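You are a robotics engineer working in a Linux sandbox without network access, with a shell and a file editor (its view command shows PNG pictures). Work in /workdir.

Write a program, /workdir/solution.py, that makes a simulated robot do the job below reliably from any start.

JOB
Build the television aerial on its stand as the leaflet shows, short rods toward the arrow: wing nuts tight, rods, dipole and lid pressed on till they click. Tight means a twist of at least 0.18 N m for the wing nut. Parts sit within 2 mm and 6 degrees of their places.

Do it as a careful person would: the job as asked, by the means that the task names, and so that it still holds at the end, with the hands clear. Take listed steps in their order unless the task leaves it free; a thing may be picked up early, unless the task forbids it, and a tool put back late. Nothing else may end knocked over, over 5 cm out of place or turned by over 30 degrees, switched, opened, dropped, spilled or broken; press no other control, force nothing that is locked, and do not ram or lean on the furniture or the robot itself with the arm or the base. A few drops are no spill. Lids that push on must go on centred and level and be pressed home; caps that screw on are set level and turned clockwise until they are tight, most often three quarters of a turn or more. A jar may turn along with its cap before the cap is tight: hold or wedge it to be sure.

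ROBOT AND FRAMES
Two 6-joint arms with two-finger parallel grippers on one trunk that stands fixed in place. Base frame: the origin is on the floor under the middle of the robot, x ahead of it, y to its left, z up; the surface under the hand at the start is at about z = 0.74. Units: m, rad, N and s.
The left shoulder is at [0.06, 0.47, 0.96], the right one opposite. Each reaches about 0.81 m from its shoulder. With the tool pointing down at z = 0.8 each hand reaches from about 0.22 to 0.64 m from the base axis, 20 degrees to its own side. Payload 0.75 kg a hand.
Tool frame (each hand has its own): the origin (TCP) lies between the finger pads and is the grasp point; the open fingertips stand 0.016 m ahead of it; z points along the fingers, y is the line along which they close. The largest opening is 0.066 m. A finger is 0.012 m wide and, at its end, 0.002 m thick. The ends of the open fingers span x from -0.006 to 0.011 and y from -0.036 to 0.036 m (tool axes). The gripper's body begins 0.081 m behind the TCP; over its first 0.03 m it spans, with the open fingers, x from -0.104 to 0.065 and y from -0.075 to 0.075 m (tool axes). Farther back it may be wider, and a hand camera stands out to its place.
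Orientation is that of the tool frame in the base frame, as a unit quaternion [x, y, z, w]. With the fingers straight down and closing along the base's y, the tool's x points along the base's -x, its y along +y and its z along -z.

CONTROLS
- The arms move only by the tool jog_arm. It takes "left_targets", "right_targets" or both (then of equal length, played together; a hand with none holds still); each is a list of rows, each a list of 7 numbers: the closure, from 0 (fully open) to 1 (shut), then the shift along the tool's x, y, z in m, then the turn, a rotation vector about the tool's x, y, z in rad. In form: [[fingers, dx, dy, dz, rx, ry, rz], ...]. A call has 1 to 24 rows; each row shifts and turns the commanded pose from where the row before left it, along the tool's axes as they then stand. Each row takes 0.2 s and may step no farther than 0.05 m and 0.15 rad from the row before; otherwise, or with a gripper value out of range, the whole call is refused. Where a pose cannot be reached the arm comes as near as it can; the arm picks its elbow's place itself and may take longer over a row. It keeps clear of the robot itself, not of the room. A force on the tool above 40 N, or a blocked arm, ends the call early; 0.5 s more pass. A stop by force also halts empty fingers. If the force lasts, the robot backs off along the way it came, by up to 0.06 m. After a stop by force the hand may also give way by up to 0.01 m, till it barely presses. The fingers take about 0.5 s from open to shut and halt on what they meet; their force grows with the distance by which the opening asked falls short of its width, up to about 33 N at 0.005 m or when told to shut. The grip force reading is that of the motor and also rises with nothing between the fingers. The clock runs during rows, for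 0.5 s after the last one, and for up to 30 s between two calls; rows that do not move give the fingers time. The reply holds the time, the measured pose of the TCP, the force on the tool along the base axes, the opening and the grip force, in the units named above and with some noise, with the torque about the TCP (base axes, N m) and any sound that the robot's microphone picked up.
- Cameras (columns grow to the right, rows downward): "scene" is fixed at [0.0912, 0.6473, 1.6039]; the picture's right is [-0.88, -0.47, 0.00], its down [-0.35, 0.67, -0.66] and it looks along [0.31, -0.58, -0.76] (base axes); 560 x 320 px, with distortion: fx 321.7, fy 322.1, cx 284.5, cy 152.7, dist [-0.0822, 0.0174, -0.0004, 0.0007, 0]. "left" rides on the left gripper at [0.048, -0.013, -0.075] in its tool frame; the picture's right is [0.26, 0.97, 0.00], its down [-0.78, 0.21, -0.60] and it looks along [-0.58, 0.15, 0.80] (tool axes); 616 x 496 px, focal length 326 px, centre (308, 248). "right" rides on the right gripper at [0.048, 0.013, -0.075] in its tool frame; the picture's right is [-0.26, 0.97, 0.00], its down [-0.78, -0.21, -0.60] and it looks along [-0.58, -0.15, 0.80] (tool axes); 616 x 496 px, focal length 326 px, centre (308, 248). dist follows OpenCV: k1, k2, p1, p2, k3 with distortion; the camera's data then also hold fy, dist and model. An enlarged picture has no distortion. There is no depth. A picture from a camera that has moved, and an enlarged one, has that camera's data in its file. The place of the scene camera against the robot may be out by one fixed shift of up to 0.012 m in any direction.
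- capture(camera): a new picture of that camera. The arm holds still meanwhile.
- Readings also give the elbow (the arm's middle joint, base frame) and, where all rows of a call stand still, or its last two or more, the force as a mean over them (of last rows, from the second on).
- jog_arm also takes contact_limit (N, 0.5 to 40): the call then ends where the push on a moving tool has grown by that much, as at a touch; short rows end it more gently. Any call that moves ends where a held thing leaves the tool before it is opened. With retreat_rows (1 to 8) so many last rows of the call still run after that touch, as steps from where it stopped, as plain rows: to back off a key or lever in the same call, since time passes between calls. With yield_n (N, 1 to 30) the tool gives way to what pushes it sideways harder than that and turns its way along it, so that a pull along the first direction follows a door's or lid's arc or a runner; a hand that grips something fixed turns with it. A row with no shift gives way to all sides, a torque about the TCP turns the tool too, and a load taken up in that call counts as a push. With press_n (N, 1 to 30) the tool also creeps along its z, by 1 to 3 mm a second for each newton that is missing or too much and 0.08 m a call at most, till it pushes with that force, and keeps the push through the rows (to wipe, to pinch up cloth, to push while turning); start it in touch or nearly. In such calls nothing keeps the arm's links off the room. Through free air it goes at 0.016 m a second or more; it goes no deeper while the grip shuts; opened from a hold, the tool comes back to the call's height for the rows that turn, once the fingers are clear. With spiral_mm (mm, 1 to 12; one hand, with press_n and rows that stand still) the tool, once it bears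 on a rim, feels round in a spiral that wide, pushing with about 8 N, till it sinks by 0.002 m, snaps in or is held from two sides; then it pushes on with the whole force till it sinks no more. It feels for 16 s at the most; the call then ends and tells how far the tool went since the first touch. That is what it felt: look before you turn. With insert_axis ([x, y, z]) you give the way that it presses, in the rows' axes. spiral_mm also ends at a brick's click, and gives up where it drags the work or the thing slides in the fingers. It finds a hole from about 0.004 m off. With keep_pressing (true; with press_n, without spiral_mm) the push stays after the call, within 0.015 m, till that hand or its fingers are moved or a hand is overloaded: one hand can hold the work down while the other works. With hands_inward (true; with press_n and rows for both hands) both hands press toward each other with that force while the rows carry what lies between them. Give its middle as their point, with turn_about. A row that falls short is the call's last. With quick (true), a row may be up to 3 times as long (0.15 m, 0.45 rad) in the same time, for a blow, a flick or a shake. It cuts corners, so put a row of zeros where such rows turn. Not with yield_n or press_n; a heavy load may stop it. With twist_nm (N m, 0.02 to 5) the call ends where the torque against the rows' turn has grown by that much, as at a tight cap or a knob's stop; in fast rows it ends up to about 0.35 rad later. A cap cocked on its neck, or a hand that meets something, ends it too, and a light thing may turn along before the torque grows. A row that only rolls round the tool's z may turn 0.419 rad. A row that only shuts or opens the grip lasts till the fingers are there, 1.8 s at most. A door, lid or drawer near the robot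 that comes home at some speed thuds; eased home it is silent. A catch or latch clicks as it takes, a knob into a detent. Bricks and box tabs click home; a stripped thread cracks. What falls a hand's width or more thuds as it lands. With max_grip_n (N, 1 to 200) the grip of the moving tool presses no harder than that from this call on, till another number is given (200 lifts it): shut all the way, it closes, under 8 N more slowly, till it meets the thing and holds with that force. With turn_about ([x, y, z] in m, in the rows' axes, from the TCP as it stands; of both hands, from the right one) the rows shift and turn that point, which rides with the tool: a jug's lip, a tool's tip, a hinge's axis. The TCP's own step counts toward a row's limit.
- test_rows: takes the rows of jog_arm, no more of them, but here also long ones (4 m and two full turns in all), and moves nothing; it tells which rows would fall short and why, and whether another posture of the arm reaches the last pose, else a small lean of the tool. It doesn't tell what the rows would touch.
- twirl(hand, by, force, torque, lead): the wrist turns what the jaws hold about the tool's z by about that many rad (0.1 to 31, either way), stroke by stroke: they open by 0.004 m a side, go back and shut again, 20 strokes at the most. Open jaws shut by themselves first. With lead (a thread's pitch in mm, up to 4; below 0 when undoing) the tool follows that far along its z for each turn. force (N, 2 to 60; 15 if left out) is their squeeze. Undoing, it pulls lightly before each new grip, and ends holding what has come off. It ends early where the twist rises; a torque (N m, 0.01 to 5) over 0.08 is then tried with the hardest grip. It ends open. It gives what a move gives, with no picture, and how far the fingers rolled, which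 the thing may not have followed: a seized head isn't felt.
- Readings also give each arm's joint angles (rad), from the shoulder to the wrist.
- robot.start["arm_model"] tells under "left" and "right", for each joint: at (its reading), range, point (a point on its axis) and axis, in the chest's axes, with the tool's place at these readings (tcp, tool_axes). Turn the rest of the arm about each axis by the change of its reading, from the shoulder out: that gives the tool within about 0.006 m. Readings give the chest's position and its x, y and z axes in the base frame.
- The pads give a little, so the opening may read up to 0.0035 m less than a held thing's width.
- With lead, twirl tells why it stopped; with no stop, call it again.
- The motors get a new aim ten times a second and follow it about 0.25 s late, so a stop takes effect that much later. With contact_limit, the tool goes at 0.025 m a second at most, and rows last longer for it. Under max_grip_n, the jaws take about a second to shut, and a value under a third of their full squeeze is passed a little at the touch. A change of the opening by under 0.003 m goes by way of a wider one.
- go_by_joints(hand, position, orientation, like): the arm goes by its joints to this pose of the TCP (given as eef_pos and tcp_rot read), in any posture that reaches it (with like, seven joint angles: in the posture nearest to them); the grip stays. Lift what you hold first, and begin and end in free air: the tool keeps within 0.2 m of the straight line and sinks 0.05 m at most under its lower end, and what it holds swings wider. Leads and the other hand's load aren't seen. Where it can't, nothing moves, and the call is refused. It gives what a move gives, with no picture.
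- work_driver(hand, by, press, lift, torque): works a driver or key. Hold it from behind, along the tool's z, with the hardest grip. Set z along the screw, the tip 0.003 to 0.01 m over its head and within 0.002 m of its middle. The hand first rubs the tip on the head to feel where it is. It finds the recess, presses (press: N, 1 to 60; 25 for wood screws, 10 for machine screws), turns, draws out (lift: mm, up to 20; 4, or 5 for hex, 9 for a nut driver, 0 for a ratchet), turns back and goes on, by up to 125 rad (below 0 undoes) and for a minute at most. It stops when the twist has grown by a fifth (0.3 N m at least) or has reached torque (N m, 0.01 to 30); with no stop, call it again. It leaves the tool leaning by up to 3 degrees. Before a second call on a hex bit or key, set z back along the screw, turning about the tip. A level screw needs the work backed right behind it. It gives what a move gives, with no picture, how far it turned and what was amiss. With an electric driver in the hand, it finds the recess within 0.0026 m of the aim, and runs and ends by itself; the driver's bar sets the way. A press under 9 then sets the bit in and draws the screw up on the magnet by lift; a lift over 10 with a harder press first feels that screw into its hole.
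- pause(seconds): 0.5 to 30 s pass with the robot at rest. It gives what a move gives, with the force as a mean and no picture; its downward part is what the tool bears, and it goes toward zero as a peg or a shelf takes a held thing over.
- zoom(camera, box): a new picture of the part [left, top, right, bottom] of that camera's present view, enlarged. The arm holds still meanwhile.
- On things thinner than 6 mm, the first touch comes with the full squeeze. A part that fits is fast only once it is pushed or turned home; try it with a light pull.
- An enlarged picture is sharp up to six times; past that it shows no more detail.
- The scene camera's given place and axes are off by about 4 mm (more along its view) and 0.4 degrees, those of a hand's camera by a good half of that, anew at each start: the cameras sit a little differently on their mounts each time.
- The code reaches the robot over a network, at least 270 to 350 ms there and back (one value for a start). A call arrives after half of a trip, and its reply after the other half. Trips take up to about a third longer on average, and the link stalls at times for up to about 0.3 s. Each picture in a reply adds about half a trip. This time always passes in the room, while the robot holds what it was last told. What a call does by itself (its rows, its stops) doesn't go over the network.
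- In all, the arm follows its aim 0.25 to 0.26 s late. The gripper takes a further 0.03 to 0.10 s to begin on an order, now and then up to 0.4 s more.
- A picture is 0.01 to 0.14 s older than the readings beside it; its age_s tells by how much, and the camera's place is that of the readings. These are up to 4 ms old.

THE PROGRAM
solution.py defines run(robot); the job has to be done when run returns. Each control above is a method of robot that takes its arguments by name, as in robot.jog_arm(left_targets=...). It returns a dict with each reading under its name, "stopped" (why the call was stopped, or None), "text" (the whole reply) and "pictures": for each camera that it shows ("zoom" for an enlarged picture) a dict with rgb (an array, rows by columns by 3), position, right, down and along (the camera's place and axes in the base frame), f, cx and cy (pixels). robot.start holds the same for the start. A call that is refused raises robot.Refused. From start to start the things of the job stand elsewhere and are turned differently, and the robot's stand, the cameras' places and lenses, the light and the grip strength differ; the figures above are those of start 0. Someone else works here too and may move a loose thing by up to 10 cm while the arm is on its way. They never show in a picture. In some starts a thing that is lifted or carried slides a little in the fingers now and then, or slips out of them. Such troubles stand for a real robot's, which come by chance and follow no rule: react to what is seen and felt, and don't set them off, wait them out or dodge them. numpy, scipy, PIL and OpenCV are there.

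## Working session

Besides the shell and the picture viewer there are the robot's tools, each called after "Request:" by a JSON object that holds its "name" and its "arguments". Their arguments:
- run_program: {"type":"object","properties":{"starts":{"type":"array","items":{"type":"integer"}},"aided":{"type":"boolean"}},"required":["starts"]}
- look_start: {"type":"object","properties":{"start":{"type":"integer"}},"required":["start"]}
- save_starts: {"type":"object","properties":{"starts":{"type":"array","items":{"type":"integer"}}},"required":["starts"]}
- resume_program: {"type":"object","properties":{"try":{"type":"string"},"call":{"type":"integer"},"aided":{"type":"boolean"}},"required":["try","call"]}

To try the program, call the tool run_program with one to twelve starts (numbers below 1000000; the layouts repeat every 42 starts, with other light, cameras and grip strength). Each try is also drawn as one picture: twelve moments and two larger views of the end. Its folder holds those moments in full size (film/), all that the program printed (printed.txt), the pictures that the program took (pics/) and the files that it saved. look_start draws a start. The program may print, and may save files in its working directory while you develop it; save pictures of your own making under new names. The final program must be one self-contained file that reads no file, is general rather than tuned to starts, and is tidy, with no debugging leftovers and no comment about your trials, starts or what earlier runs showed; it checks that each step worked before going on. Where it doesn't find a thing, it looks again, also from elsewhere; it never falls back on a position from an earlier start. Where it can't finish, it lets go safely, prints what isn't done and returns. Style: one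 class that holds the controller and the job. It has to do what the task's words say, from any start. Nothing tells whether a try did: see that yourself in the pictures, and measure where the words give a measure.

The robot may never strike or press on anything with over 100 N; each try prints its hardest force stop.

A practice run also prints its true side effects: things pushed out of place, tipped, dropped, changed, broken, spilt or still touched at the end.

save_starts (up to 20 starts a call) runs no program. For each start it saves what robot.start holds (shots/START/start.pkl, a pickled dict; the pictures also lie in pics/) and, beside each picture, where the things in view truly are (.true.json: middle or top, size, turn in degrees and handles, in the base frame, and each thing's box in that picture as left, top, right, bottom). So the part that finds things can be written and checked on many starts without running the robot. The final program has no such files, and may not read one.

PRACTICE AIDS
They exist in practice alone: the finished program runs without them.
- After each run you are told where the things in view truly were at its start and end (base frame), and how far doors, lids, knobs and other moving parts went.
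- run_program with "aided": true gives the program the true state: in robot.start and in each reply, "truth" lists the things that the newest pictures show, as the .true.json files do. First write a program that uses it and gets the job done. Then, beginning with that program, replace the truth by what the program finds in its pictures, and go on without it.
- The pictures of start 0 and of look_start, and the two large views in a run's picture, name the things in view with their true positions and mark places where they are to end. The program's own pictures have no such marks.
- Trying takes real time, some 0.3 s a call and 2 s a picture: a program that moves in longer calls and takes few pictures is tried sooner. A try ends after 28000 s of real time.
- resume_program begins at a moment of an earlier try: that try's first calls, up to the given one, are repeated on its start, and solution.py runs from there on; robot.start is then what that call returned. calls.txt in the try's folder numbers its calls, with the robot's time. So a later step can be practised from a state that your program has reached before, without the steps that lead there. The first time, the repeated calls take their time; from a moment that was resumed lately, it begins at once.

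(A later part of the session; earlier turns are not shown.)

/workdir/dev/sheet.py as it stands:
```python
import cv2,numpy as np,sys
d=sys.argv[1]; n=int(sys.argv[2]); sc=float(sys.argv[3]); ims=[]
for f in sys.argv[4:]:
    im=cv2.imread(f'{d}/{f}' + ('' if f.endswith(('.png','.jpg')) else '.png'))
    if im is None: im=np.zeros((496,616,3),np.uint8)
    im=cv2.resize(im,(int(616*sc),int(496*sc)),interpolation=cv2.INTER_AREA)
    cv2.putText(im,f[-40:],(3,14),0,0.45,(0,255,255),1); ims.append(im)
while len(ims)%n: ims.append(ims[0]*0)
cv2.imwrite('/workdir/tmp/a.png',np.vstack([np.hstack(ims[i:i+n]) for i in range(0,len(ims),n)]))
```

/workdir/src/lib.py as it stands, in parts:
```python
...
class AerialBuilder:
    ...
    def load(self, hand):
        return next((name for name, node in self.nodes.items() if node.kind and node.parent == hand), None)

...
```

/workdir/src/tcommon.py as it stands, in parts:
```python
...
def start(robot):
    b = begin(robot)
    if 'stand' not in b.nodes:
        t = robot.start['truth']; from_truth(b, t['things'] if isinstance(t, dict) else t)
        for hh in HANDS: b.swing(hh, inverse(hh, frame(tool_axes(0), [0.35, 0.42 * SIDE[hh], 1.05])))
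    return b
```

```bash
cd /workdir; cat src/d_vision.py src/h_seek.py
```

```text
# ---------------------------------------------------------------- pictures (poses are in the camera's frame)
def make_view(picture):
    return Rec(rgb=picture['rgb'], f=picture['f'], c=np.array([picture['cx'], picture['cy']]) - 0.5,
               size=np.array(picture['rgb'].shape[1::-1]), slopes={}, maps={})


def project(view, p):
    return view.c + view.f * p[..., :2] / np.maximum(p[..., 2:], 1e-3)


def slopes(view, blur):
    if blur not in view.slopes:
        image = cv2.GaussianBlur((view.rgb.astype(np.float32) / 255) ** 0.7 * 255, (0, 0), blur)
        view.slopes[blur] = [cv2.Sobel(image, cv2.CV_32F, *d, scale=(blur + 0.5) / 8) for d in ((1, 0), (0, 1))]
    return view.slopes[blur]


def hidden(eye, points, shape):
    """Which points the shape hides from the eye, all in the shape's frame."""
    n, d = shape.planes[..., :3], shape.planes[..., 3]
    room = (d - n @ eye)[..., None].astype(np.float32)
    rate = n.astype(np.float32) @ (points - eye).T.astype(np.float32)
    t = room / np.where(np.abs(rate) < 1e-9, 1e-9, rate)
    enter = np.where(rate < -1e-9, t, 0).max(1)
    leave = np.where(rate >= -1e-9, t, 1).min(1)
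    return (enter < np.minimum(leave, 1)).any(0)


def edge_points(E, part, eye):
    """Points at the given parts of the edges E: place, direction, whether it faces the eye, whether it is on the outline."""
    t = E[:, 3:6] - E[:, :3]
    p = E[:, :3] + part[:, None] * t
    t /= np.linalg.norm(t, axis=1)[:, None]
    v = eye - p
    v /= np.linalg.norm(v, axis=1)[:, None]
    f1, f2, mid = (E[:, 6:9] * v).sum(1), (E[:, 9:12] * v).sum(1), E[:, 6:9] + E[:, 9:12]
    smooth = ~E[:, 6:9].any(1)
    rim = smooth | (f1 * f2 < 0)
    side = np.cross(t, v)
    side *= np.where((side * mid).sum(1) < 0, -1, 1)[:, None]
    out = np.where(rim[:, None], side, mid)
    out /= np.linalg.norm(out, axis=1)[:, None] + 1e-12
    return p + E[:, 12:13] * out, t, smooth | (np.maximum(f1, f2) > 0.06), rim


def samples(view, shape, C, blockers=(), count=300):
    """About count points on those edges of a shape that the view can show."""
    eye, E = inv(C)[:3, 3], shape.edges
    a, b = move(C, E[:, :3]), move(C, E[:, 3:6])
    along = a + np.linspace(0, 1, 25)[:, None, None] * (b - a)
    uv = project(view, along)
    inside = (along[..., 2] > 0.02) & (np.abs(uv - view.size / 2) < view.size / 2 + 20).all(2)
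    seen = (np.linalg.norm(np.diff(uv, axis=0), axis=2).clip(0, 200) * (inside[1:] | inside[:-1])).T
    run = np.cumsum((seen * np.maximum(E[:, 13:14], 1)).ravel())
    marks = np.arange(0.5, run[-1], max(run[-1] / (2.2 * count), 1.5))
    k = np.searchsorted(run, marks)
    before = np.r_[0, run][k]
    index, part = k // 24, (k % 24 + (marks - before) / (run[k] - before)) / 24
    p, t, keep, rim = edge_points(E[index], part, eye)
    q = move(C, p)
    keep &= (q[:, 2] > 0.02) & (np.abs(project(view, q) - view.size / 2) < view.size / 2 - 3).all(1)
    keep[keep] = ~hidden(eye, p[keep], shape)
    free = keep.sum()
    for other, U in blockers:
        D = inv(U) @ C
        keep[keep] = ~hidden(move(D, eye), move(D, p[keep]), other)
    sharp = rim | (E[index, 6:9] == E[index, 9:12]).all(1)
    weight = np.minimum(E[index, 13], 1) * np.where(sharp, 1.0, np.where(E[index, 12] > 0, 0.25, 0.6))
    return Rec(p=p[keep], t=t[keep], w=weight[keep], vague=E[index[keep], 14], share=keep.sum() / max(free, 1))


def overlapping(view, shape, C, bodies):
    """Those of the bodies that lie near a shape in the picture."""
    own = project(view, move(C, shape.corners))
    low, high = np.maximum(own.min(0) - 30, 0), np.minimum(own.max(0) + 30, view.size)
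    spans = [project(view, move(U, other.corners)) for other, U in bodies]
    return [body for body, uv in zip(bodies, spans) if (uv.max(0) > low).all() and (uv.min(0) < high).all()]


def image_edges(view, C, s):
    """Pixel places and normals of sampled edges, and how a nudge of the shape moves them along the normals."""
    q, t = move(C, s.p), s.t @ C[:3, :3].T
    d = t[:, :2] - q[:, :2] * (t[:, 2:] / q[:, 2:])
    n = np.c_[-d[:, 1], d[:, 0]] / (np.linalg.norm(d, axis=1)[:, None] + 1e-12)
    g = (np.c_[n, -(n * q[:, :2]).sum(1) / q[:, 2]] * (view.f / q[:, 2:])) @ C[:3, :3]
    return project(view, q), n, np.c_[g, np.cross(s.p, g)]


def crossings(view, uv, n, reach, blur):
    """The strongest picture edges across each point: distance along the normal, and strength from 0 to 1."""
    step = max(0.7 * blur, 0.6)
    k = np.arange(-np.ceil(reach / step) - 1, np.ceil(reach / step) + 2) * step
    x, y = [(uv[:, i:i + 1] + n[:, i:i + 1] * k).astype(np.float32) for i in (0, 1)]
    gx, gy = [cv2.remap(g, x, y, cv2.INTER_LINEAR, borderValue=0) for g in slopes(view, blur)]
    nx, ny = n[:, 0, None, None], n[:, 1, None, None]
    across, along = np.linalg.norm(gx * nx + gy * ny, axis=2), np.linalg.norm(gy * nx - gx * ny, axis=2)
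    left, mid, right = across[:, :-2], across[:, 1:-1], across[:, 2:]
    clean = np.maximum(mid - 1.5 * along[:, 1:-1] - 1.5, 0) * ((mid >= left) & (mid > right))
    place = k[1:-1] + step * 0.5 * (left - right) / np.minimum(left - 2 * mid + right, -1e-6)
    top = np.argsort(-clean, axis=1)[:, :4]
    clean = np.take_along_axis(clean, top, 1)
    return np.take_along_axis(place, top, 1).clip(-2 * reach, 2 * reach), clean / (clean + 7.0)


def fit(view, shape, C, prior, cover, reach, blockers=()):
    """Refines the pose C on the picture's edges, given a prior pose and its covariance."""
    info = np.linalg.inv(cover)
    for width in [w for w in (reach, reach / 2) if w > 3.5] + [3.0]:
        s = samples(view, shape, C, blockers)
        if len(s.p) < 12:
            return None
        uv, n, J = image_edges(view, C, s)
        D, strength = crossings(view, uv, n, width + 1, 0.8 if width < 6 else 1.5 if width < 16 else 3.0)
        W = s.w * min(1.0, 60 / s.w.sum())
        floor = np.hypot(0.5, s.vague * np.linalg.norm(J[:, :3], axis=1))
        x, away = np.zeros(6), offset(prior, C)
        for sigma in np.geomspace(width / 2, width / 5, 7):
            sigma = np.maximum(sigma, floor)
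            like = strength * np.exp(-0.5 * ((D - (J @ x)[:, None]) / sigma[:, None]) ** 2)
            share = like / (like.sum(1, keepdims=True) + 0.15) * (W / sigma ** 2)[:, None]
            H = J.T @ (share.sum(1)[:, None] * J)
            x = np.linalg.solve(H + info, J.T @ (share * D).sum(1) - info @ away)
        C = nudge(C, x)
    away = offset(prior, C)
    return Rec(C=C, H=H, away=away, score=float(like.max(1) @ W / W.sum()), odd=float(away @ info @ away), share=s.share)


def direction_maps(view, shrink):
    """Edge strength in eight directions on a coarser grid."""
    if shrink not in view.maps:
        gx, gy = slopes(view, 0.8 if shrink < 3 else 1.5)
        xx, xy, yy = (gx * gx).sum(2), (gx * gy).sum(2), (gy * gy).sum(2)
        size = np.maximum(np.sqrt(np.hypot(xx - yy, 2 * xy)) - 2.0, 0)
        size /= size + 8.0
        angle, maps = 0.5 * np.arctan2(2 * xy, xx - yy), []
        for k in range(8):
            m = np.maximum(np.cos(2 * (angle - np.float32(k * np.pi / 8))), 0)
            m = cv2.dilate(size * m * m * m, np.ones((shrink, shrink), np.uint8))
            m = cv2.resize(m, None, fx=1 / shrink, fy=1 / shrink, interpolation=cv2.INTER_AREA)
            maps.append(m - 0.6 * cv2.blur(m, (9, 9)))
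        view.maps[shrink] = np.array(maps)
    return view.maps[shrink]


def slide(view, shape, C, cells, shrink, blockers=()):
    """How well the shape's edges match at each shift in the picture, on a grid of shrink pixels."""
    s = samples(view, shape, C, blockers, 110)
    total = np.zeros((2 * cells + 1,) * 2, np.float32)
    if len(s.p) < 6:
        return total
    maps = direction_maps(view, shrink)
    uv, n, _ = image_edges(view, C, s)
    places = np.rint((uv + 0.5) / shrink - 0.5).astype(int)
    turns = np.rint(np.arctan2(n[:, 1], n[:, 0]) * 8 / np.pi).astype(int) % 8
    for (x, y), k, w in zip(places.tolist(), turns.tolist(), s.w.tolist()):
        patch = maps[k, max(y - cells, 0):y + cells + 1, max(x - cells, 0):x + cells + 1]
        top, left = max(cells - y, 0), max(cells - x, 0)
        total[top:top + patch.shape[0], left:left + patch.shape[1]] += w * patch
    return total / s.w.sum()


def peaks(score, count):
    y, x = np.nonzero((score >= cv2.dilate(score, np.ones((3, 3), np.uint8))) & (score > 0))
    return [(float(score[y[i], x[i]]), np.array([x[i], y[i]])) for i in np.argsort(-score[y, x])[:count]]


def search(view, shape, prior, cover, blockers=(), tries=4):
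    """The best fit of a shape anywhere within the covariance of its prior pose, or None."""
    blockers = overlapping(view, shape, prior, blockers)
    s = samples(view, shape, prior, blockers, 110)
    if len(s.p) < 10:
        return None
    J = image_edges(view, prior, s)[2]
    doubt = np.sqrt(np.percentile(((J @ cover) * J).sum(1), 90))
    starts = [prior]
    if doubt > 2.5 and tries:
        middle = s.p.mean(0)
        x, y, z = move(prior, middle)
        G = view.f / z * np.array([[1, 0, -x / z], [0, 1, -y / z]]) @ prior[:3, :3] @ adjoint(shift(*middle))[:3]
        shifts = G @ cover @ G.T + np.eye(2)
        gain = cover @ G.T @ np.linalg.inv(shifts)
        root = np.linalg.cholesky(cover - gain @ G @ cover + 1e-14 * np.eye(6))
        _, sizes, ways = np.linalg.svd(J @ root / np.sqrt(len(J)), full_matrices=False)
        shrink = 2 if doubt < 6 and sizes[1] < 1.5 else 3 if sizes[1] < 2.5 else 5
        cells = int(np.clip(3.2 * np.sqrt(np.linalg.eigvalsh(shifts)[1]) / shrink, 2, 50))
        grid = np.stack(np.meshgrid(*[np.arange(-cells, cells + 1.0) * shrink] * 2), -1)
        likely = np.exp(-0.02 * ((grid @ np.linalg.inv(shifts)) * grid).sum(2))
        steps, found = min(int(3.5 * sizes[0] / shrink), 9), []
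        for amount in np.linspace(-2.5, 2.5, 2 * steps + 1) if steps else [0.0]:
            bend = amount * root @ ways[0]
            score = slide(view, shape, nudge(prior, bend), cells, shrink, blockers) * likely * np.exp(-0.02 * amount ** 2)
            found += [(value, bend + gain @ grid[v, u]) for value, (u, v) in peaks(score.astype(np.float32), 3)]
        starts += [nudge(prior, x) for _, x in sorted(found, key=lambda item: -item[0])[:tries]]
    fits = [fit(view, shape, C, prior, cover, float(np.clip(2.5 * doubt, 4, 9)), blockers) for C in starts]
    return max(filter(None, fits), key=lambda f: f.score - 0.003 * f.odd, default=None)



    # ---- finding the parts
    def keep(self, view, number, close=False):
        """Gives a view a frame of its own, so that it stays of use when the hand has moved on."""
        self.add(f'view {number}', view.camera, np.eye(4), np.full(6, 1e-6))
        view.camera, view.close = f'view {number}', close
        self.attach(view.camera, None)
        return view

    def enter(self, name, kind, T):
        """Enters a part that lies about at T."""
        self.add(name, None, T, np.ones(6), kind=kind)
        self.P[self.nodes[name].at, self.nodes[name].at] = lying_doubt(kind, T, 30)

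    def forget(self, name):
        self.lost_at = self.pose(name)[:3, 3]
        self.attach(name, None)
        self.nodes[name].kind = None

    def ground(self, name):
        """Takes in that a part lies flat, if its foot is clearly on the mat or clearly beside it."""
        kind, T = self.nodes[name].kind, self.pose(name)
        rest = max(RESTS[kind], key=lambda U: U[2, :3] @ T[2, :3])
        flat = frame(turn(np.cross(T[:3, :3] @ rest[2, :3], UP)) @ T[:3, :3], T[:3, 3])
        corners = move(inv(self.pose('mat')) @ flat, SHAPES[kind].corners)
        beyond = (np.abs(corners[corners[:, 2] < corners[:, 2].min() + 0.003, :2]) - MAT_SIZE / 2).max(1)
        if rest[2, :3] @ T[2, :3] > 0.95 and (beyond.max() < -0.006 or beyond.min() > 0.006):
            height = (MAT if beyond.max() < 0 else TABLE) - lowest(SHAPES[kind], flat)
            if abs(height) < 0.005:
                D, J = self.relative(name, None)
                A = adjoint(inv(frame(D[:3, :3])))
                H = A.T @ np.diag(1 / spread(1e3, 1e3, 0.6, 0.4, 0.4, 1e3) ** 2) @ A
                self.update(J, H, H @ offset(D, lifted(flat, height)))

    def shown(self, view, points):
        """The share of some points (base frame) that lie in the free area of a view."""
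        uv = np.rint(project(view, move(inv(self.pose(view.camera)), points))).astype(int)
        uv = uv[((uv >= 0) & (uv < view.size)).all(1)]
        return view.free[uv[:, 1], uv[:, 0]].sum() / len(points)

    def weigh(self, views, kind, T, seen_in):
        """How far all the views bear out that a part lies at T, as it was seen in one of them."""
        (first, K), option = self.chain(seen_in.camera), Rec(kind=kind, T=T, evidence=0.0, seen_in=seen_in, views=[], close=False)
        for view in views:
            shown = self.shown(view, move(T, CLOUDS[kind]))
            if shown > 0.3:
                camera, J = self.chain(view.camera)
                C = inv(camera) @ T
                J = adjoint(inv(first) @ T) @ K - adjoint(C) @ J
                found = search(view, TELLING[kind], C, J @ self.P @ J.T + np.diag(spread(2, 2, 3, 3, 3, 2) ** 2), view.blockers, 2)
                value = found.score * likeness(view, kind, found.C) - 0.004 * found.odd if found else 0
                value *= 1 if tilt(T) < 0.5 else 0.9 if tilt(T) < 2 else 0.8
                option.evidence += shown * (value - 0.22) * (2 if view.close else 1)
                option.close |= view.close
                option.views += [view] * (value > 0.25 and view is not seen_in)
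        return option

    def spots(self, views, kinds, only=None):
        """Where the views show something like the mark of a missing part of those kinds, first where they agree best."""
        kind = next(filter(self.missing, kinds), None)
        if kind is None:
            return []
        for view in views:
            view.blockers = self.blockers(view)
            view.free = ~silhouette(view, view.blockers, 4)
        found = [patches(view, self.pose(view.camera), kind, view.free) for view in views]
        for spot in itertools.chain(*found):
            values = [max((other.value for other in others if norm(other.place - spot.place) < 0.02), default=0)
                      for view, others in zip(views, found) if self.shown(view, spot.place[None])]
            spot.kinds, spot.rank = kinds, spot.value + (kind != 'boom') * 3 * sum(values) / (len(values) + 1)
        wanted = [spot for spot in itertools.chain(*found) if only is None or any(spot.view is view for view in only)]
        return sorted(wanted, key=lambda spot: -spot.rank)

    def missing(self, kind):
        names = [kind] if MARKS[kind].count == 1 else [f'{kind} {k + 1}' for k in range(MARKS[kind].count)]
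        return [name for name in names if name not in self.nodes or not self.nodes[name].kind]

    def accept(self, option):
        """Enters a part that was found, unless another thing is in its place or it turns out to float or to be sunk."""
        kind, name = option.kind, self.missing(option.kind)[0]
        if distance(SHAPES[kind], move(inv(option.T), self.obstacles(self.layout()))) < -0.002:
            return False
        self.enter(name, kind, option.T)
        for view in [option.seen_in] + option.views:
            self.locate(view, name, 0.25, 0 if view is option.seen_in else 3)
        log('accepted', name, round(option.evidence, 2), brief(self.pose(name)), len(option.views), 'low', round(lowest(SHAPES[kind], self.pose(name)) * 1e3))  # dev
        if not option.close and not TABLE - 0.007 < lowest(SHAPES[kind], self.pose(name)) < MAT + 0.007:
            self.nodes[name].kind = None
            return False
        self.ground(name)
        return True

    def explain(self, views, spot, kinds):
        """The part of those kinds, and its pose, that accounts best for a spot, and whether that is beyond doubt; or None."""
        view, camera, options = spot.view, self.pose(spot.view.camera), []
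        for kind in filter(self.missing, kinds):
            poses = matches(view, camera, kind, guesses(spot, camera, kind, view.free), view.blockers)
            options += [self.weigh(views, kind, T, view) for T in poses]
        log('  spot', (spot.place[:2] * 1e3).round(), view.camera, round(spot.rank, 2), [f'{o.kind} {o.evidence:.2f} t{tilt(o.T) / DEG:.0f}' for o in options])  # dev
        if not options:
            return None
        best, *rivals = sorted(options, key=lambda option: -option.evidence)
        plain = tilt(best.T) < 0.5 and all(rival.evidence < 0.8 * best.evidence for rival in rivals)
        best.sure = best.evidence > 0.3 and (plain or best.close)
        return best

    def recognise(self, views, patience, only=None):
        """Enters those of the missing parts that the views show clearly, or only those that catch the eye in some of them.

        Returns the spots that are left to explain, the most promising first."""
        left = []
        for kinds in FAMILIES:
            tried, failures, spots = [], 0, self.spots(views, kinds, only)
            while spots and failures < patience:
                spot = spots.pop(0)
                if sum(norm(other.place - spot.place) < 0.02 for other in tried) < 2:
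                    best = self.explain(views, spot, kinds)
                    tried.append(spot)
                    if best and best.sure and self.accept(best):
                        spots = self.spots(views, kinds, only)
                    else:
                        failures += 1
                        spot.rank += 4 * max(best.evidence, 0) if best else 0
                        left.append(spot)
            left += spots
        return sorted(left, key=lambda spot: -spot.rank)

    def lacking(self):
        return [name for kind in MARKS for name in self.missing(kind)]

    def look_down(self, views, point, reach, hands=None):
        """Adds to the views one of a point from about that far, from a side that it has not been seen from."""
        cameras = [self.pose(view.camera) for view in views]
        avoid = [T[:3, 2] for T in cameras if norm(T[:3, 3] + reach * T[:3, 2] - point) < 0.09]
        for hand in hands or HANDS[::1 if point[1] > 0 else -1]:
            if not self.load(hand):
                self.park(OTHER[hand])
                lookout = self.lookout(hand, point, reach, avoid)
                if lookout:
                    self.travel(hand, lookout.q, OPENING)
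                    views.append(self.keep(self.picture(hand), len(views), reach < 0.26))
                    return

    def survey(self, views):
        for hand in HANDS:
            for x, y in SURVEY:
                self.look_down(views, np.array([x, y * SIDE[hand], MAT]), 0.34, [hand])

    def examine(self, views, spots, count):
        """Takes a close look at the most promising of the spots, until nothing is missing."""
        seen = []
        for spot in spots:
            if len(seen) < count and any(map(self.missing, spot.kinds)) and all(norm(spot.place - place) > 0.05 for place in seen):
                seen.append(spot.place)
                before = len(views)
                for _ in range(2):
                    self.look_down(views, spot.place, 0.2)
                self.recognise(views, 3, views[before:])

    def seek(self):
        """Looks for the missing parts: near the place where one was lost, then all over the table, then once more from other sides."""
        views = []
        if self.lost_at is not None:
            for _ in range(2):
                self.look_down(views, np.append(self.lost_at[:2], MAT), 0.3)
            self.examine(views, self.recognise(views, 6), 2)
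        for _ in range(2):
            if self.lacking():
                self.survey(views)
                if not self.layout():
                    self.find_mat(views)
                self.dump_views(views)  # dev
                self.examine(views, self.recognise(views, 10), 8)
        self.lost_at = None

    def find_mat(self, views):
        """Finds the mat as the rectangle of its size that holds the most blue, and lines the views up on its outline."""
        grid = np.stack(np.meshgrid(np.arange(0, 1, 0.005), np.arange(-0.8, 0.9, 0.005), [MAT], indexing='ij'), -1)[:, :, 0]
        votes, counts = np.zeros((2, *grid.shape[:2]), np.float32)
        for view in views:
            uv, free = project(view, move(inv(self.pose(view.camera)), grid)).astype(np.float32), ~silhouette(view, view.fingers, 4)
            votes += cv2.remap((2 * colour_map(view, 'blue') - 1) * free, uv, None, cv2.INTER_NEAREST)
            counts += cv2.remap(free.astype(np.float32), uv, None, cv2.INTER_NEAREST)
        score = cv2.blur(votes / (counts + 0.1), tuple(int(v) for v in np.rint(MAT_SIZE[::-1] / 0.005)), borderType=cv2.BORDER_CONSTANT)
        self.add('mat', None, shift(*grid[np.unravel_index(score.argmax(), score.shape)]), spread(25, 25, 0.3, 0.03, 0.03, 0.5))
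        for view in views:
            C, J = self.relative('mat', view.camera)
            cover, plain = J @ self.P @ J.T + np.diag(MAT_NOISE ** 2), mat_view(view, C)
            found = plain and search(plain, MAT_SHAPE, C, cover, view.fingers)
            if found and found.score > 0.4 and found.odd < 30:
                self.absorb(J, cover, found, MAT_NOISE)
            log('mat', view.camera, found and (round(found.score, 2), round(found.odd)))  # dev
```

```bash
cd /workdir; cat src/sheet.py; ls runs/027_start2/fit | tr '\n' ' '; rm -f tmp/a.png; python src/sheet.py 027_start2 3 0.9 91-140; cat src/t7.py
```

```text
import sys,glob,cv2,numpy as np,os
# sheet.py run cols scale names...
run=glob.glob(f'/workdir/runs/{sys.argv[1]}*')[0]; n=int(sys.argv[2]); sc=float(sys.argv[3]); fs=[]
for a in sys.argv[4:]:
    if a=='fit': fs+=sorted(glob.glob(run+'/fit/*.jpg'))
    elif '-' in a and a.replace('-','').isdigit():
        lo,hi=map(int,a.split('-')); fs+=[f for f in sorted(glob.glob(run+'/fit/*.jpg')) if lo<=int(os.path.basename(f)[:4])<=hi]
    elif a.isdigit(): fs.append(f'{run}/fit/{int(a):04d}.jpg')
    else: fs+=sorted(glob.glob(run+'/'+a))
ims=[]
for f in fs:
    im=cv2.imread(f)
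    if im is None: print('missing',f); continue
    im=cv2.resize(im,(int(616*sc),int(496*sc)),interpolation=cv2.INTER_AREA if sc<1 else cv2.INTER_CUBIC); cv2.putText(im,os.path.basename(f)[:-4],(4,im.shape[0]-6),0,.5,(0,255,0),1); ims.append(im)
while len(ims)%n: ims.append(ims[0]*0)
cv2.imwrite('/workdir/tmp/a.png',np.vstack([np.hstack(ims[i:i+n]) for i in range(0,len(ims),n)]))
0030.jpg 0033.jpg 0035.jpg 0043.jpg 0052.jpg 0054.jpg 0062.jpg 0064.jpg 0066.jpg 0079.jpg 0082.jpg 0084.jpg 0091.jpg 0093.jpg 0095.jpg 0109.jpg 0113.jpg 0115.jpg 0122.jpg 0124.jpg 0126.jpg 0140.jpg exec(open('/workdir/src/tcommon.py').read())
def wiggle(b, h, radius=0.0015, n=8, sink=0.0):
    J = np.diag([1, 1, 1, 0.01, 0.01, 0.01]) @ adjoint(shift(*PAD)) @ jacobian(h, b.q[h]); R = b.pose(h)[:3, :3]
    path = []
    for k in range(n + 1):
        a = 2 * np.pi * k / (n - 1); d = np.array([np.cos(a), np.sin(a), 0]) * radius * (k < n) - UP * sink * min(1, (k + 1) / 3)
        path.append(b.q[h] + np.insert(np.linalg.lstsq(np.delete(J, 1, 1), np.r_[R.T @ d, 0, 0, 0], rcond=None)[0], 1, 0))
    b.follow(h, path)

def frozen(b, h, path, limit=0.03):
    turns = np.array(path)[:, 1] - b.q[h][1]
    if np.abs(turns).max() > limit: return path
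    out = []
    for q, amount in zip(path, turns):
        J = np.diag([1, 1, 1, 0.01, 0.01, 0.01]) @ adjoint(shift(*PAD)) @ jacobian(h, q)
        out.append(q + amount * np.insert(np.linalg.lstsq(np.delete(J, 1, 1), J[:, 1], rcond=None)[0], 1, -1))
    return out
def stroke(b, h, A, G, a0, a1, z0, z1, closure=None, **o):
    n = int(np.ceil(abs(a1 - a0) / 0.145)); at = lambda s: A @ frame(rz(a0 + s * (a1 - a0)), (0, 0, z0 + s * (z1 - z0))) @ G
    path = [b.joints_for(h, at(k / n)) for k in range(1, n + 1)]
    path = frozen(b, h, path); path[0] = b.q[h] + np.clip(path[0] - b.q[h], -0.1, 0.1)
    ok = b.follow(h, path, closure, **o); log('   off', mm(offset(at(1), b.pose(h))))
    return ok
def run(robot):
    b = start(robot); h = 'left'; nut = 'nut 2'
    T = lambda: show_truth(b, h, 'nut', above=0.8)
    if not hasattr(b, 'rel'):
        G = grip_pose([0, 0, 5], np.pi)
        pick(b, h, nut, grip_pose([0, 0, 5], 0. if b.joints_for(h, b.pose(nut) @ grip_pose([0, 0, 5], 0.)) is not None else np.pi), 0.0145); b.checkpoint('nut held')
        best = min(np.arange(0, 6.28, 0.05), key=lambda a: abs(((q := b.joints_for(h, b.pose('boom') @ frame(rz(a), (-0.025, 0, 0.024)) @ inv(b.nodes[nut].T))) is None) * 100 or q[5] - 1.6))
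        b.rel = frame(rz(best), (-0.025, 0, 0.018))
        goal = hover(b, h, nut, 'boom', b.rel, 0.0072, ('clamp', 'stand')); b.checkpoint('hover')
        b.glide(h, goal(0.005)); state(b, h, f'down {where(b, nut, "boom", b.rel)}'); T()
        wiggle(b, h, sink=0.002); state(b, h, f'wiggled {where(b, nut, "boom", b.rel)}'); T()
        b.loosen(nut, spread(1, 1, 1, 3, 3, 3)); v = b.picture(h)
        for n in ('clamp', 'boom', nut): b.locate(v, n)
        log('at', where(b, nut, 'boom', b.rel)); b.checkpoint('nut set')
    A = b.pose('boom') @ b.rel; G = inv(b.nodes[nut].T); z = 0.005
    for k in range(14):
        ok = stroke(b, h, A, G, 0, -np.pi, z, max(z - 0.0005, 0), twist_nm=0.25); state(b, h, f'stroke {k} {ok}'); T()
        if not ok: break
        z = max(z - 0.0005, 0)
        if k == 0: G = grip_pose([0, 0, 6], round(heading(G @ inv(frame(DOWN))) / np.pi) * np.pi)
        b.set_fingers(h, 0.042); stroke(b, h, A, G, -np.pi, 0, z, z); b.set_fingers(h, 0); state(b, h, 'gripped')
        if b.width(h) < 0.005: break
    b.picture(h); b.checkpoint('end')
```

View /workdir/tmp/a.png

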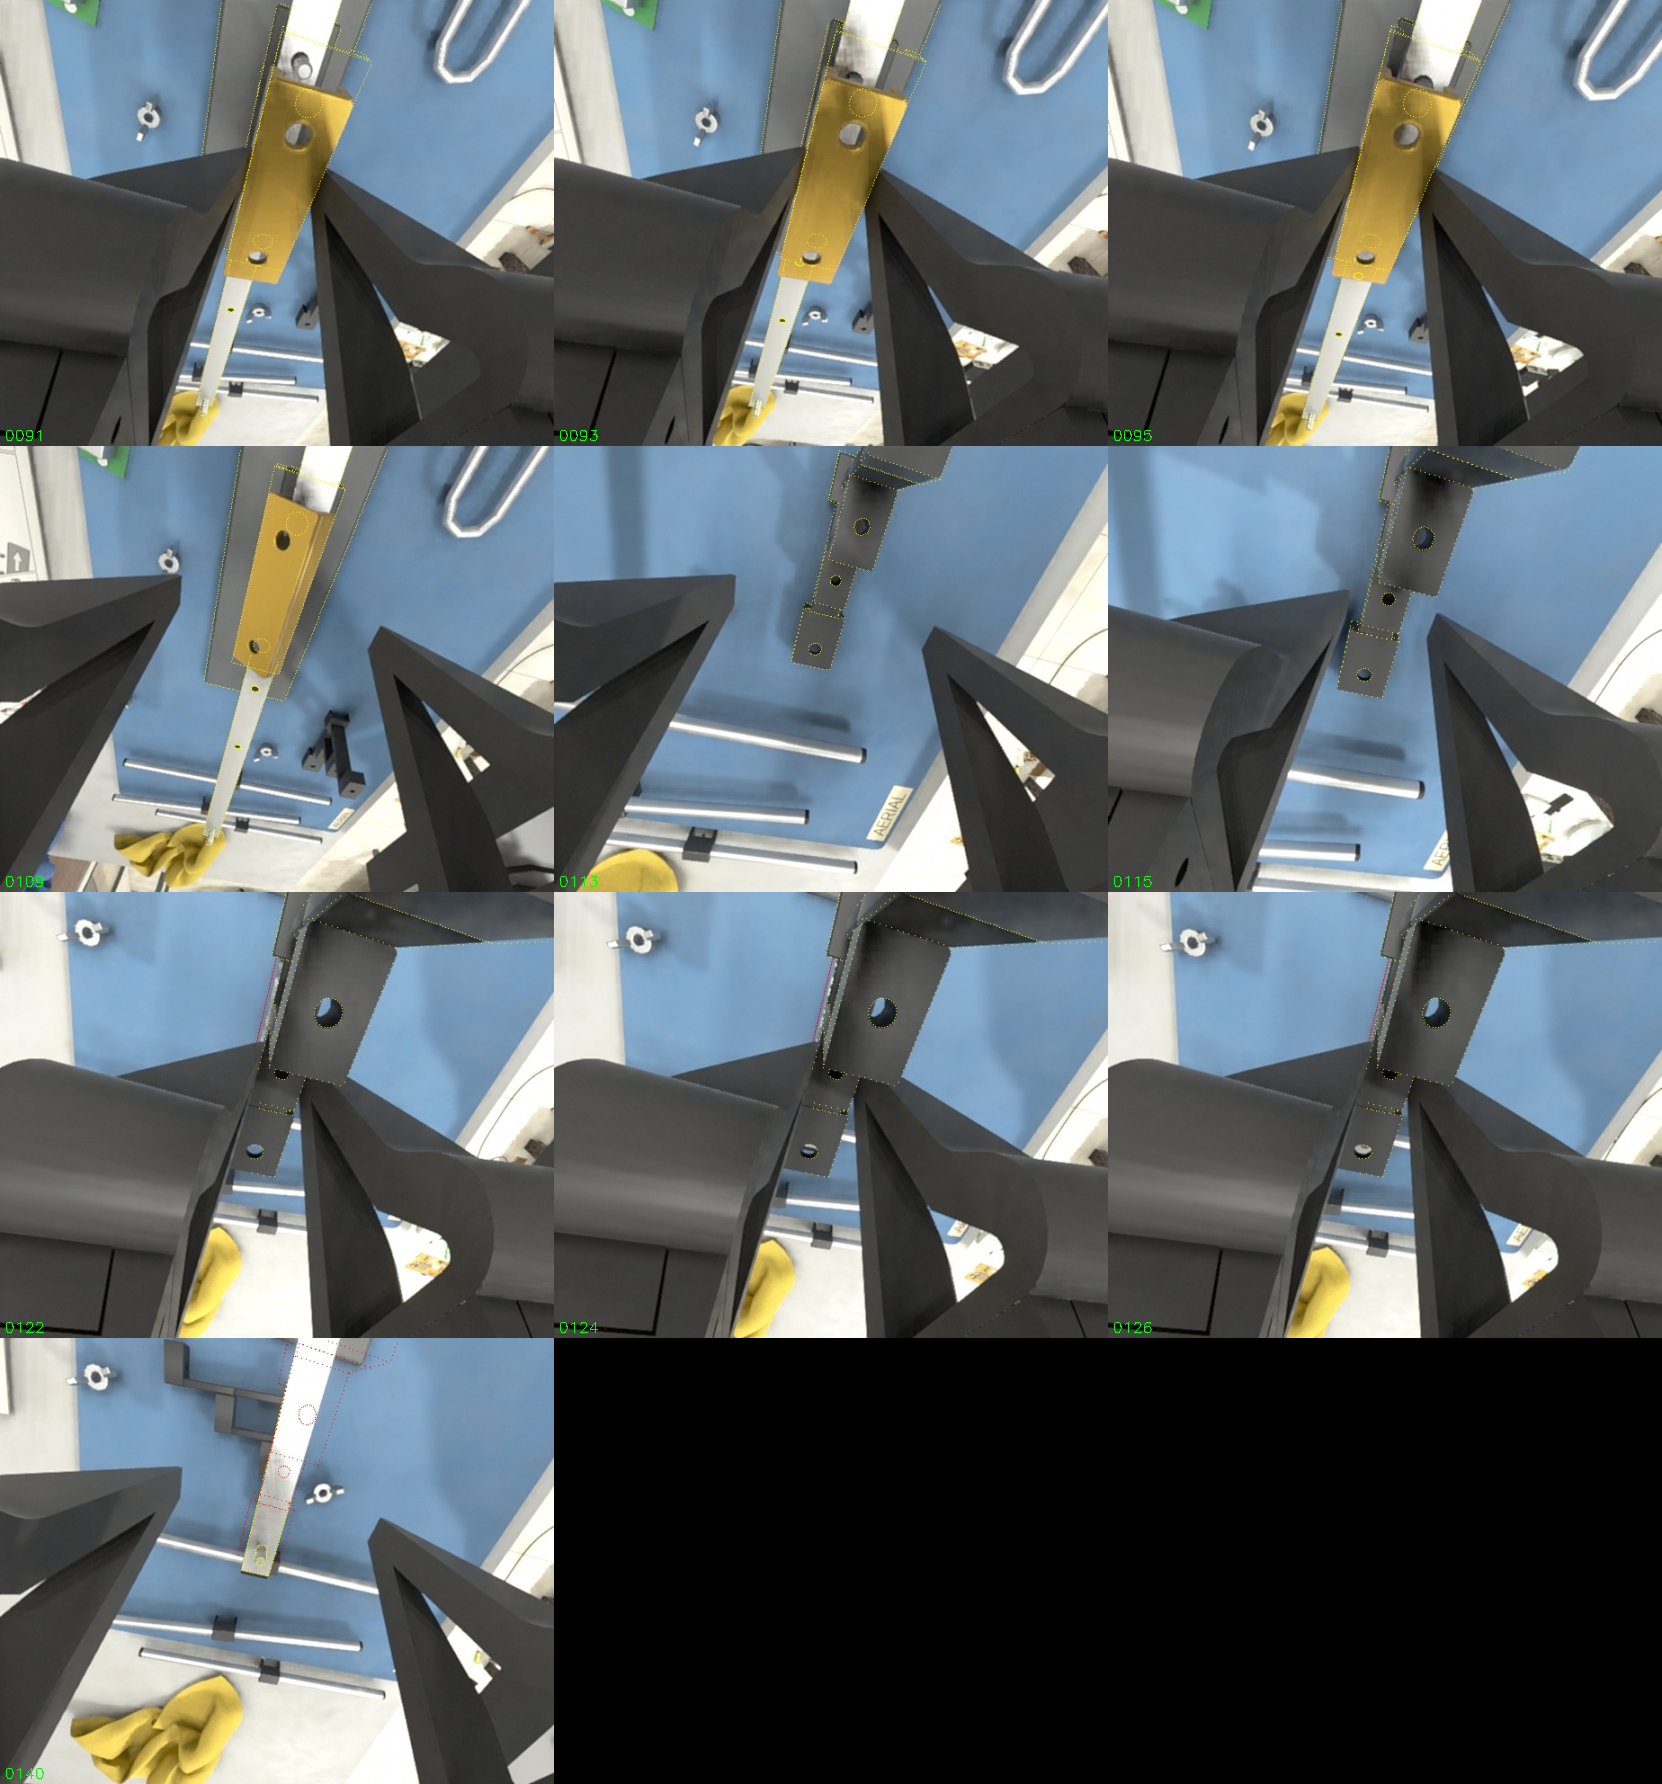

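```bash
cd /workdir; rm -f tmp/a.png; python src/sheet.py 027_start2 3 0.9 52 82 84; python - <<'E'
import json,glob
for t in json.load(open(glob.glob('/workdir/shots/2/pics/*scene*.true.json')[0]))['things'] if isinstance(json.load(open(glob.glob('/workdir/shots/2/pics/*scene*.true.json')[0])),dict) else json.load(open(glob.glob('/workdir/shots/2/pics/*scene*.true.json')[0])):
    if 'clamp' in t['name']: print(t)
E
cat src/e_spot.py
```

```text
{'name': 'boom clamp', 'centre': [0.337, 0.207, 0.753], 'size': [0.076, 0.022, 0.012], 'yaw': -95.0, 'tilt': 0, 'foot_top_z': [0.747, 0.759], 'box': [313, 140, 331, 161]}


# ---------------------------------------------------------------- telling the parts in a picture
def rest_poses(kind):
    """The ways in which a part can lie on a level surface (z = 0), upright first."""
    poses = [grounded(kind, np.eye(3))]
    for R in {'stand': (), 'boom': (), 'dipole': (rx(3.1),)}.get(kind, (rx(1.5), rx(-1.5), ry(1.5), ry(-1.5), ry(0.8), ry(-0.8), rx(3.1))):
        T = resting(kind, R)
        twins = [T[2, :3]] + [T[2, :3] * [-1, -1, 1]] * (kind != 'bracket')
        if T[2] @ np.append(np.array(MIDDLES[kind]) * MM, 1) < 0.03 and all(U[2, :3] @ up < 0.98 for U in poses for up in twins):
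            poses.append(T)
    return poses


def mark(colour, size, count=1, point=None):
    """How a part catches the eye: by a patch of that colour and size (mm), at its middle or at a point."""
    return Rec(colour=colour, size=size * MM, count=count, point=point)


MARKS = {'stand': mark('white', 30, point=(122, 0, 8.5)), 'dipole': mark('white', 45), 'lid': mark('orange', 45), 'clamp': mark('yellow', 30),
         'boom': mark('long', 15), 'balun': mark('green', 30), **{colour: mark(colour, 17, 2) for colour in ('red', 'yellow', 'green')},
         'bracket': mark('black', 35), 'reflector': mark('black', 17, 3), 'nut': mark('busy', 18, 3)}
FAMILIES = [('lid',), ('dipole', 'stand'), ('red',), ('yellow', 'clamp'), ('green', 'balun'), ('reflector', 'bracket'), ('boom',), ('nut',)]
SURVEY = ((0.4, 0.05), (0.57, 0.1), (0.38, 0.28), (0.58, 0.32), (0.4, 0.52), (0.6, 0.52))
TELLING = {**SHAPES, 'boom': assemble(boom_shape(0.05))}
RESTS = {kind: rest_poses(kind) for kind in MARKS}
HUES = {'red': (-20, 11), 'orange': (11, 33), 'yellow': (31, 68), 'green': (80, 165), 'blue': (192, 232)}


def colour_map(view, colour):
    """From 0 to 1, how far each pixel is of a colour, or busy with corners."""
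    if colour not in view.maps:
        hue, saturation, value = cv2.split(cv2.cvtColor(view.rgb.astype(np.float32) / 255, cv2.COLOR_RGB2HSV))
        if colour == 'busy':
            level = np.sqrt(np.maximum(cv2.cornerMinEigenVal(cv2.GaussianBlur(value, (0, 0), 0.7), 7), 0)) / 0.05
        elif colour == 'silver':
            level = cv2.dilate(np.minimum((value - 0.35) / 0.15, (0.4 - saturation) / 0.1), np.ones((3, 3), np.uint8))
        elif colour == 'white':
            level = np.minimum((value - 0.45) / 0.35, (0.4 - saturation) / 0.15)
        elif colour == 'black':
            level = np.minimum((0.66 - value) / 0.18, np.where(np.abs(hue - 212) < 25, (0.3 - saturation) / 0.1, (0.16 - saturation * value) / 0.06))
        else:
            low, high = HUES[colour]
            level = np.minimum((saturation - 0.2) / 0.15, (value - 0.1) / 0.1) * ((hue - low) % 360 < high - low)
        view.maps[colour] = level.clip(0, 1).astype(np.float32)
    return view.maps[colour]


def silhouette(view, bodies, grow=2):
    """Which pixels some shapes cover."""
    mask = np.zeros(view.rgb.shape[:2], np.uint8)
    for shape, C in bodies:
        for solid in shape.solids:
            corners = move(C, solid.corners)
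            if corners[:, 2].max() > 0.01:
                corners[:, 2] = np.maximum(corners[:, 2], 0.01)
                cv2.fillConvexPoly(mask, cv2.convexHull(np.rint(project(view, corners)).astype(np.int32)), 1)
    return cv2.dilate(mask, np.ones((2 * grow + 1,) * 2, np.uint8)) > 0


def on_plane(view, camera, uv, height):
    """Where the rays through pixels meet a level plane."""
    rays = np.c_[(np.reshape(uv, (-1, 2)) - view.c) / view.f, np.ones(np.size(uv) // 2)] @ camera[:3, :3].T
    return camera[:3, 3] + rays * (height - camera[2, 3]) / np.minimum(rays[:, 2:], -0.05)


def mat_view(view, C):
    """A view that shows only the mat, which lies about at C, in white; or None."""
    blue = (colour_map(view, 'blue') > 0.5) & ~silhouette(view, view.fingers)
    rows, columns = np.nonzero(cv2.morphologyEx(blue.astype(np.uint8), cv2.MORPH_OPEN, np.ones((3, 3), np.uint8)))
    uv = np.c_[columns, rows]
    uv = uv[(np.abs(on_plane(view, inv(C), uv, 0)[:, :2]) < MAT_SIZE / 2 + 0.05).all(1)]
    if len(uv) < 3000:
        return None
    image = cv2.fillConvexPoly(np.zeros(view.rgb.shape, np.uint8), cv2.convexHull(uv.astype(np.int32)), (255, 255, 255))
    return Rec(**{**vars(view), 'rgb': image, 'slopes': {}, 'maps': {}})


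def within_reach(points):
    return (points[:, 0] > 0.2) & (np.min([np.linalg.norm(points[:, :2] - SHOULDER[hand][:2], axis=1) for hand in HANDS], 0) < 0.8)


def patches(view, camera, kind, free):
    """The clearest patches like a part's mark in the free area of a picture: strength, place in the picture and on the table."""
    mark = MARKS[kind]
    if mark.colour == 'long':
        lines = cv2.createLineSegmentDetector().detect(cv2.cvtColor(view.rgb, cv2.COLOR_RGB2GRAY))[0]
        lines = np.zeros((0, 2, 2)) if lines is None else lines.reshape(-1, 2, 2).clip(0, view.size - 1)
        found = [(norm(b - a) / 300, (a + b) / 2) for a, b in lines if free[tuple(((a + b) / 2).astype(int)[::-1])]]
    else:
        sigma, level = 0.3 * mark.size * view.f / (camera[2, 3] - MAT), colour_map(view, mark.colour)
        around = cv2.blur(level * np.maximum(free, np.float32(0.3)), (int(8 * sigma) | 1,) * 2)
        found = peaks(cv2.GaussianBlur(level * free, (0, 0), sigma) - around, 60)
    spots = [Rec(value=value, view=view, uv=uv, place=on_plane(view, camera, uv, MAT + 0.015)[0]) for value, uv in found if value > 0.15]
    return [spot for k, spot in enumerate(spots)
            if within_reach(spot.place[None])[0] and all(norm(spot.place - other.place) > 0.015 for other in spots[:k])]


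def bearings(view, camera, uv, radius, free):
    """The three directions on the table in which most edges run around a pixel."""
    (x0, y0), (x1, y1) = np.maximum(uv - radius, 0).astype(int), (uv + radius + 1).astype(int)
    gx, gy = [g[y0:y1, x0:x1].sum(2) * free[y0:y1, x0:x1] for g in slopes(view, 1.5)]
    sizes = np.hypot(gx, gy)
    votes = np.bincount((np.arctan2(gx, -gy) / DEG % 180).astype(int).ravel() % 180, (sizes / (sizes + 30)).ravel() ** 2, 180)
    votes = np.convolve(np.tile(votes, 3), [1, 2, 3, 4, 3, 2, 1], 'same')[170:370].astype(np.float32)
    angles = [(k - 9.5) * DEG for _, (k, _) in peaks(cv2.dilate(votes[None], np.ones((1, 1))), 12) if 10 <= k < 190][:3]
    ways = [np.diff(on_plane(view, camera, [uv, uv + [np.cos(a), np.sin(a)]], MAT), axis=0)[0] for a in angles]
    return [math.atan2(y, x) for x, y, _ in ways]


def guesses(spot, camera, kind, free):
    """The poses worth trying for a part at a spot."""
    mark, view = MARKS[kind], spot.view
    yaws = bearings(view, camera, spot.uv, (0.012 if kind == 'boom' else 0.055) * view.f / (camera[2, 3] - MAT), free)
    yaws = np.arange(6) * np.pi / 12 if kind == 'nut' else yaws[:1 if kind == 'boom' else 3]
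    poses = []
    for rest in RESTS[kind]:
        point = move(rest, np.array(mark.point or MIDDLES[kind]) * MM)
        place = on_plane(view, camera, spot.uv, MAT + point[2])[0]
        quarters = (0, 2) if kind == 'boom' else (0, 1) if tilt(rest) < 0.1 and kind not in ('stand', 'bracket') else range(4)
        poses += [frame(rz(yaw + k * np.pi / 2), place) @ shift(x) @ shift(*-point) @ rest
                  for yaw in yaws for k in quarters for x in (np.arange(-0.28, 0.29, 0.025) if kind == 'boom' else (0,))]
    return poses


def likeness(view, kind, C):
    """From 0 to 1, how well the colours of a picture agree with a part at C."""
    colour, solids = MARKS[kind].colour, SHAPES[kind].solids
    area = lambda chosen, grow=0: silhouette(view, [(Rec(solids=chosen), C)], grow) & view.free
    body, tubes = (solids[:3], solids[3:]) if kind in ROD_LENGTHS else (solids, [])
    inside, around = area(body), area(body, 8) & ~area(body, 3)
    if inside.sum() < 10 or around.sum() < 10:
        return 0.5
    if colour in ('white', 'long', 'busy'):
        agreement = [2 - 2.2 * sum(colour_map(view, hue)[inside].mean() for hue in HUES)]
    else:
        level, glare = colour_map(view, colour), (view.rgb[inside].min(1) > 215).mean() * (kind == 'clamp')
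        agreement = [(3 if kind == 'balun' else 2.2) * (level[inside].mean() + glare - level[around].mean())]
    agreement += [2.5 * colour_map(view, 'silver')[mask].mean() - 0.3 for mask in (area([tube]) for tube in tubes) if mask.sum() > 30]
    return float(np.clip(min(agreement), 0, 1))


def lying_doubt(kind, T, sideways):
    """The covariance of a part that lies about at T, give or take some mm sideways. A small foot may lean on the mat's edge."""
    A, leaning = adjoint(frame(T[:3, :3])), 9 if kind in SMALL or kind in ROD_LENGTHS else 3
    return A @ np.diag(spread(sideways, sideways, 5, leaning, leaning, 5) ** 2) @ A.T


def matches(view, camera, kind, poses, blockers):
    """The poses (base frame) of the best upright and the best other fit of a part near any of the given ones."""
    eye, shape, ranked = inv(camera), TELLING[kind], []
    point, shrink = np.array(MARKS[kind].point or MIDDLES[kind]) * MM, 2 if kind in ('nut', 'boom') else 3
    cells = int(np.ceil((0.008 + 0.35 * MARKS[kind].size) * view.f / (camera[2, 3] - MAT) / shrink))
    for T in poses:
        for value, cell in peaks(slide(view, shape, eye @ T, cells, shrink), 1):
            middle = move(T, point)
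            moved = on_plane(view, camera, project(view, move(eye, middle)) + (cell - cells) * shrink, middle[2])[0] - middle
            ranked.append((value, shift(*moved) @ T))
    ranked = [T for _, T in sorted(ranked, key=lambda item: -item[0])]
    best = []
    for starts in ([T for T in ranked if tilt(T) < 0.1], [T for T in ranked if tilt(T) >= 0.1]):
        fits = []
        for T in starts[:4]:
            found = fit(view, shape, eye @ T, eye @ T, lying_doubt(kind, T, 8), 7, overlapping(view, shape, eye @ T, blockers))
            if found and found.score > 0.2:
                fits.append((found.score * likeness(view, kind, found.C) - 0.004 * found.odd, camera @ found.C))
        best += sorted(fits, key=lambda item: -item[0])[:1]
    return [T for value, T in best if value > max(0.18, 0.85 * best[0][0])]
```

View /workdir/tmp/a.png

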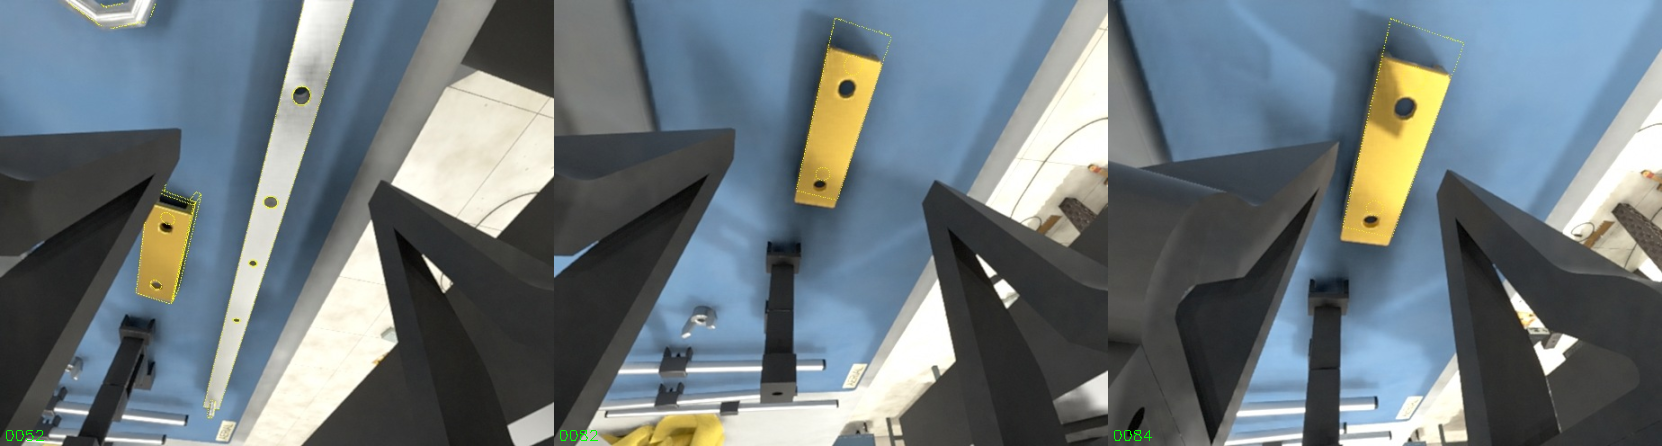

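```bash
cd /workdir; python - <<'E'
import pickle
s=pickle.load(open('shots/2/start.pkl','rb'))
m=s['arm_model']['left']
print(m.keys() if isinstance(m,dict) else type(m))
for j in m['joints'] if 'joints' in m else m: print(j)
E
tail -4 runs/027_start6/trace.txt; rm -f tmp/a.png; python src/sheet.py 027_start6 3 0.9 94-98; grep -n "clamp" runs/027_start6/log.txt | head -20
```

```text
dict_keys(['at', 'range', 'point', 'axis', 'slides', 'tcp', 'tool_axes'])
at
range
point
axis
slides
tcp
tool_axes
95 jog_arm {'left_targets': 23, 'quick': True} 287.2 [0.6214, 0.1503, 0.8121] [0.449, 0.962, 0.0, 0.925, 0.298, 0.86, -1.716] [0.4, -0.4, 2.5] [0.07, 0.08, -0.04] 0.0397
96 capture {'camera': 'left'} None None None None None None
97 jog_arm {'left_targets': 3} 289.6 [0.6287, 0.1396, 0.7872] [0.459, 1.15, 0.0, 0.611, 0.258, 1.065, -1.632] [-10.0, 5.3, 1.3] [-0.04, -0.06, 0.0] 0.0397
98 capture {'camera': 'left'} None None None None None None
54:[29]   spot [ 558. -301.] view 7 2.2 ['yellow 1.67 t5', 'yellow 0.77 t89', 'clamp -0.37 t106']
61:[29]   spot [ 411. -416.] view 9 2.17 ['yellow 0.82 t6', 'yellow 0.67 t94', 'clamp -0.42 t70']
62:[29]   spot [ 409. -416.] view 8 2.16 ['yellow 0.91 t4', 'yellow 0.68 t92', 'clamp -0.15 t97']
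68:[29]   spot [626. 111.] view 0 1.6 ['clamp 1.16 t3']
69:[29]   fit clamp ok score 0.57 odd 0.0 share 0.88 away [-0. -0. -0. -0.  0.  0.]
70:[29]   fit clamp ok score 0.70 odd 15.5 share 1.00 away [-0.5  0.3 -0.4 -4.3  0.7 -0.1]
71:[29]   fit clamp ok score 0.49 odd 6.3 share 1.00 away [-0.4  0.7 -0.9  1.5 -1.4  0.4]
72:[29] accepted clamp 1.16 [625.7 100.  746.4] yaw 69.9 up [ 0.3 -0.4] 2 low 746
178:    clamp [628.3 101.8 747. ] yaw 69.9 up [-0.1 -0.6] 
241:[92] WAY clamp left 12.0 staged (24, -16)
243:[94]   fit clamp ok score 0.82 odd 12.4 share 1.00 away [-1.3 -0.6  1.4 -7.2  0.  -0.1]
244:[94] take clamp left change [-1.1 -0.4  0.8 -7.   0.  -0.1] opening 0.04404932666308302 lean 34
245:[94] WAY clamp left 10.1 staged (0, 16)
247:[96]   fit clamp ok score 0.49 odd 13.3 share 1.00 away [ 2.1  6.   0.   5.9 -0.4 -0.2]
248:[96] take clamp left change [ 1.5  3.6  0.4  5.5 -0.3 -0.1] opening 0.03925640460910461 lean 23
249:[98]   fit clamp ok score 0.49 odd 1.8 share 1.00 away [ 0.2 -0.5  0.2  0.9  0.  -0.1]
```

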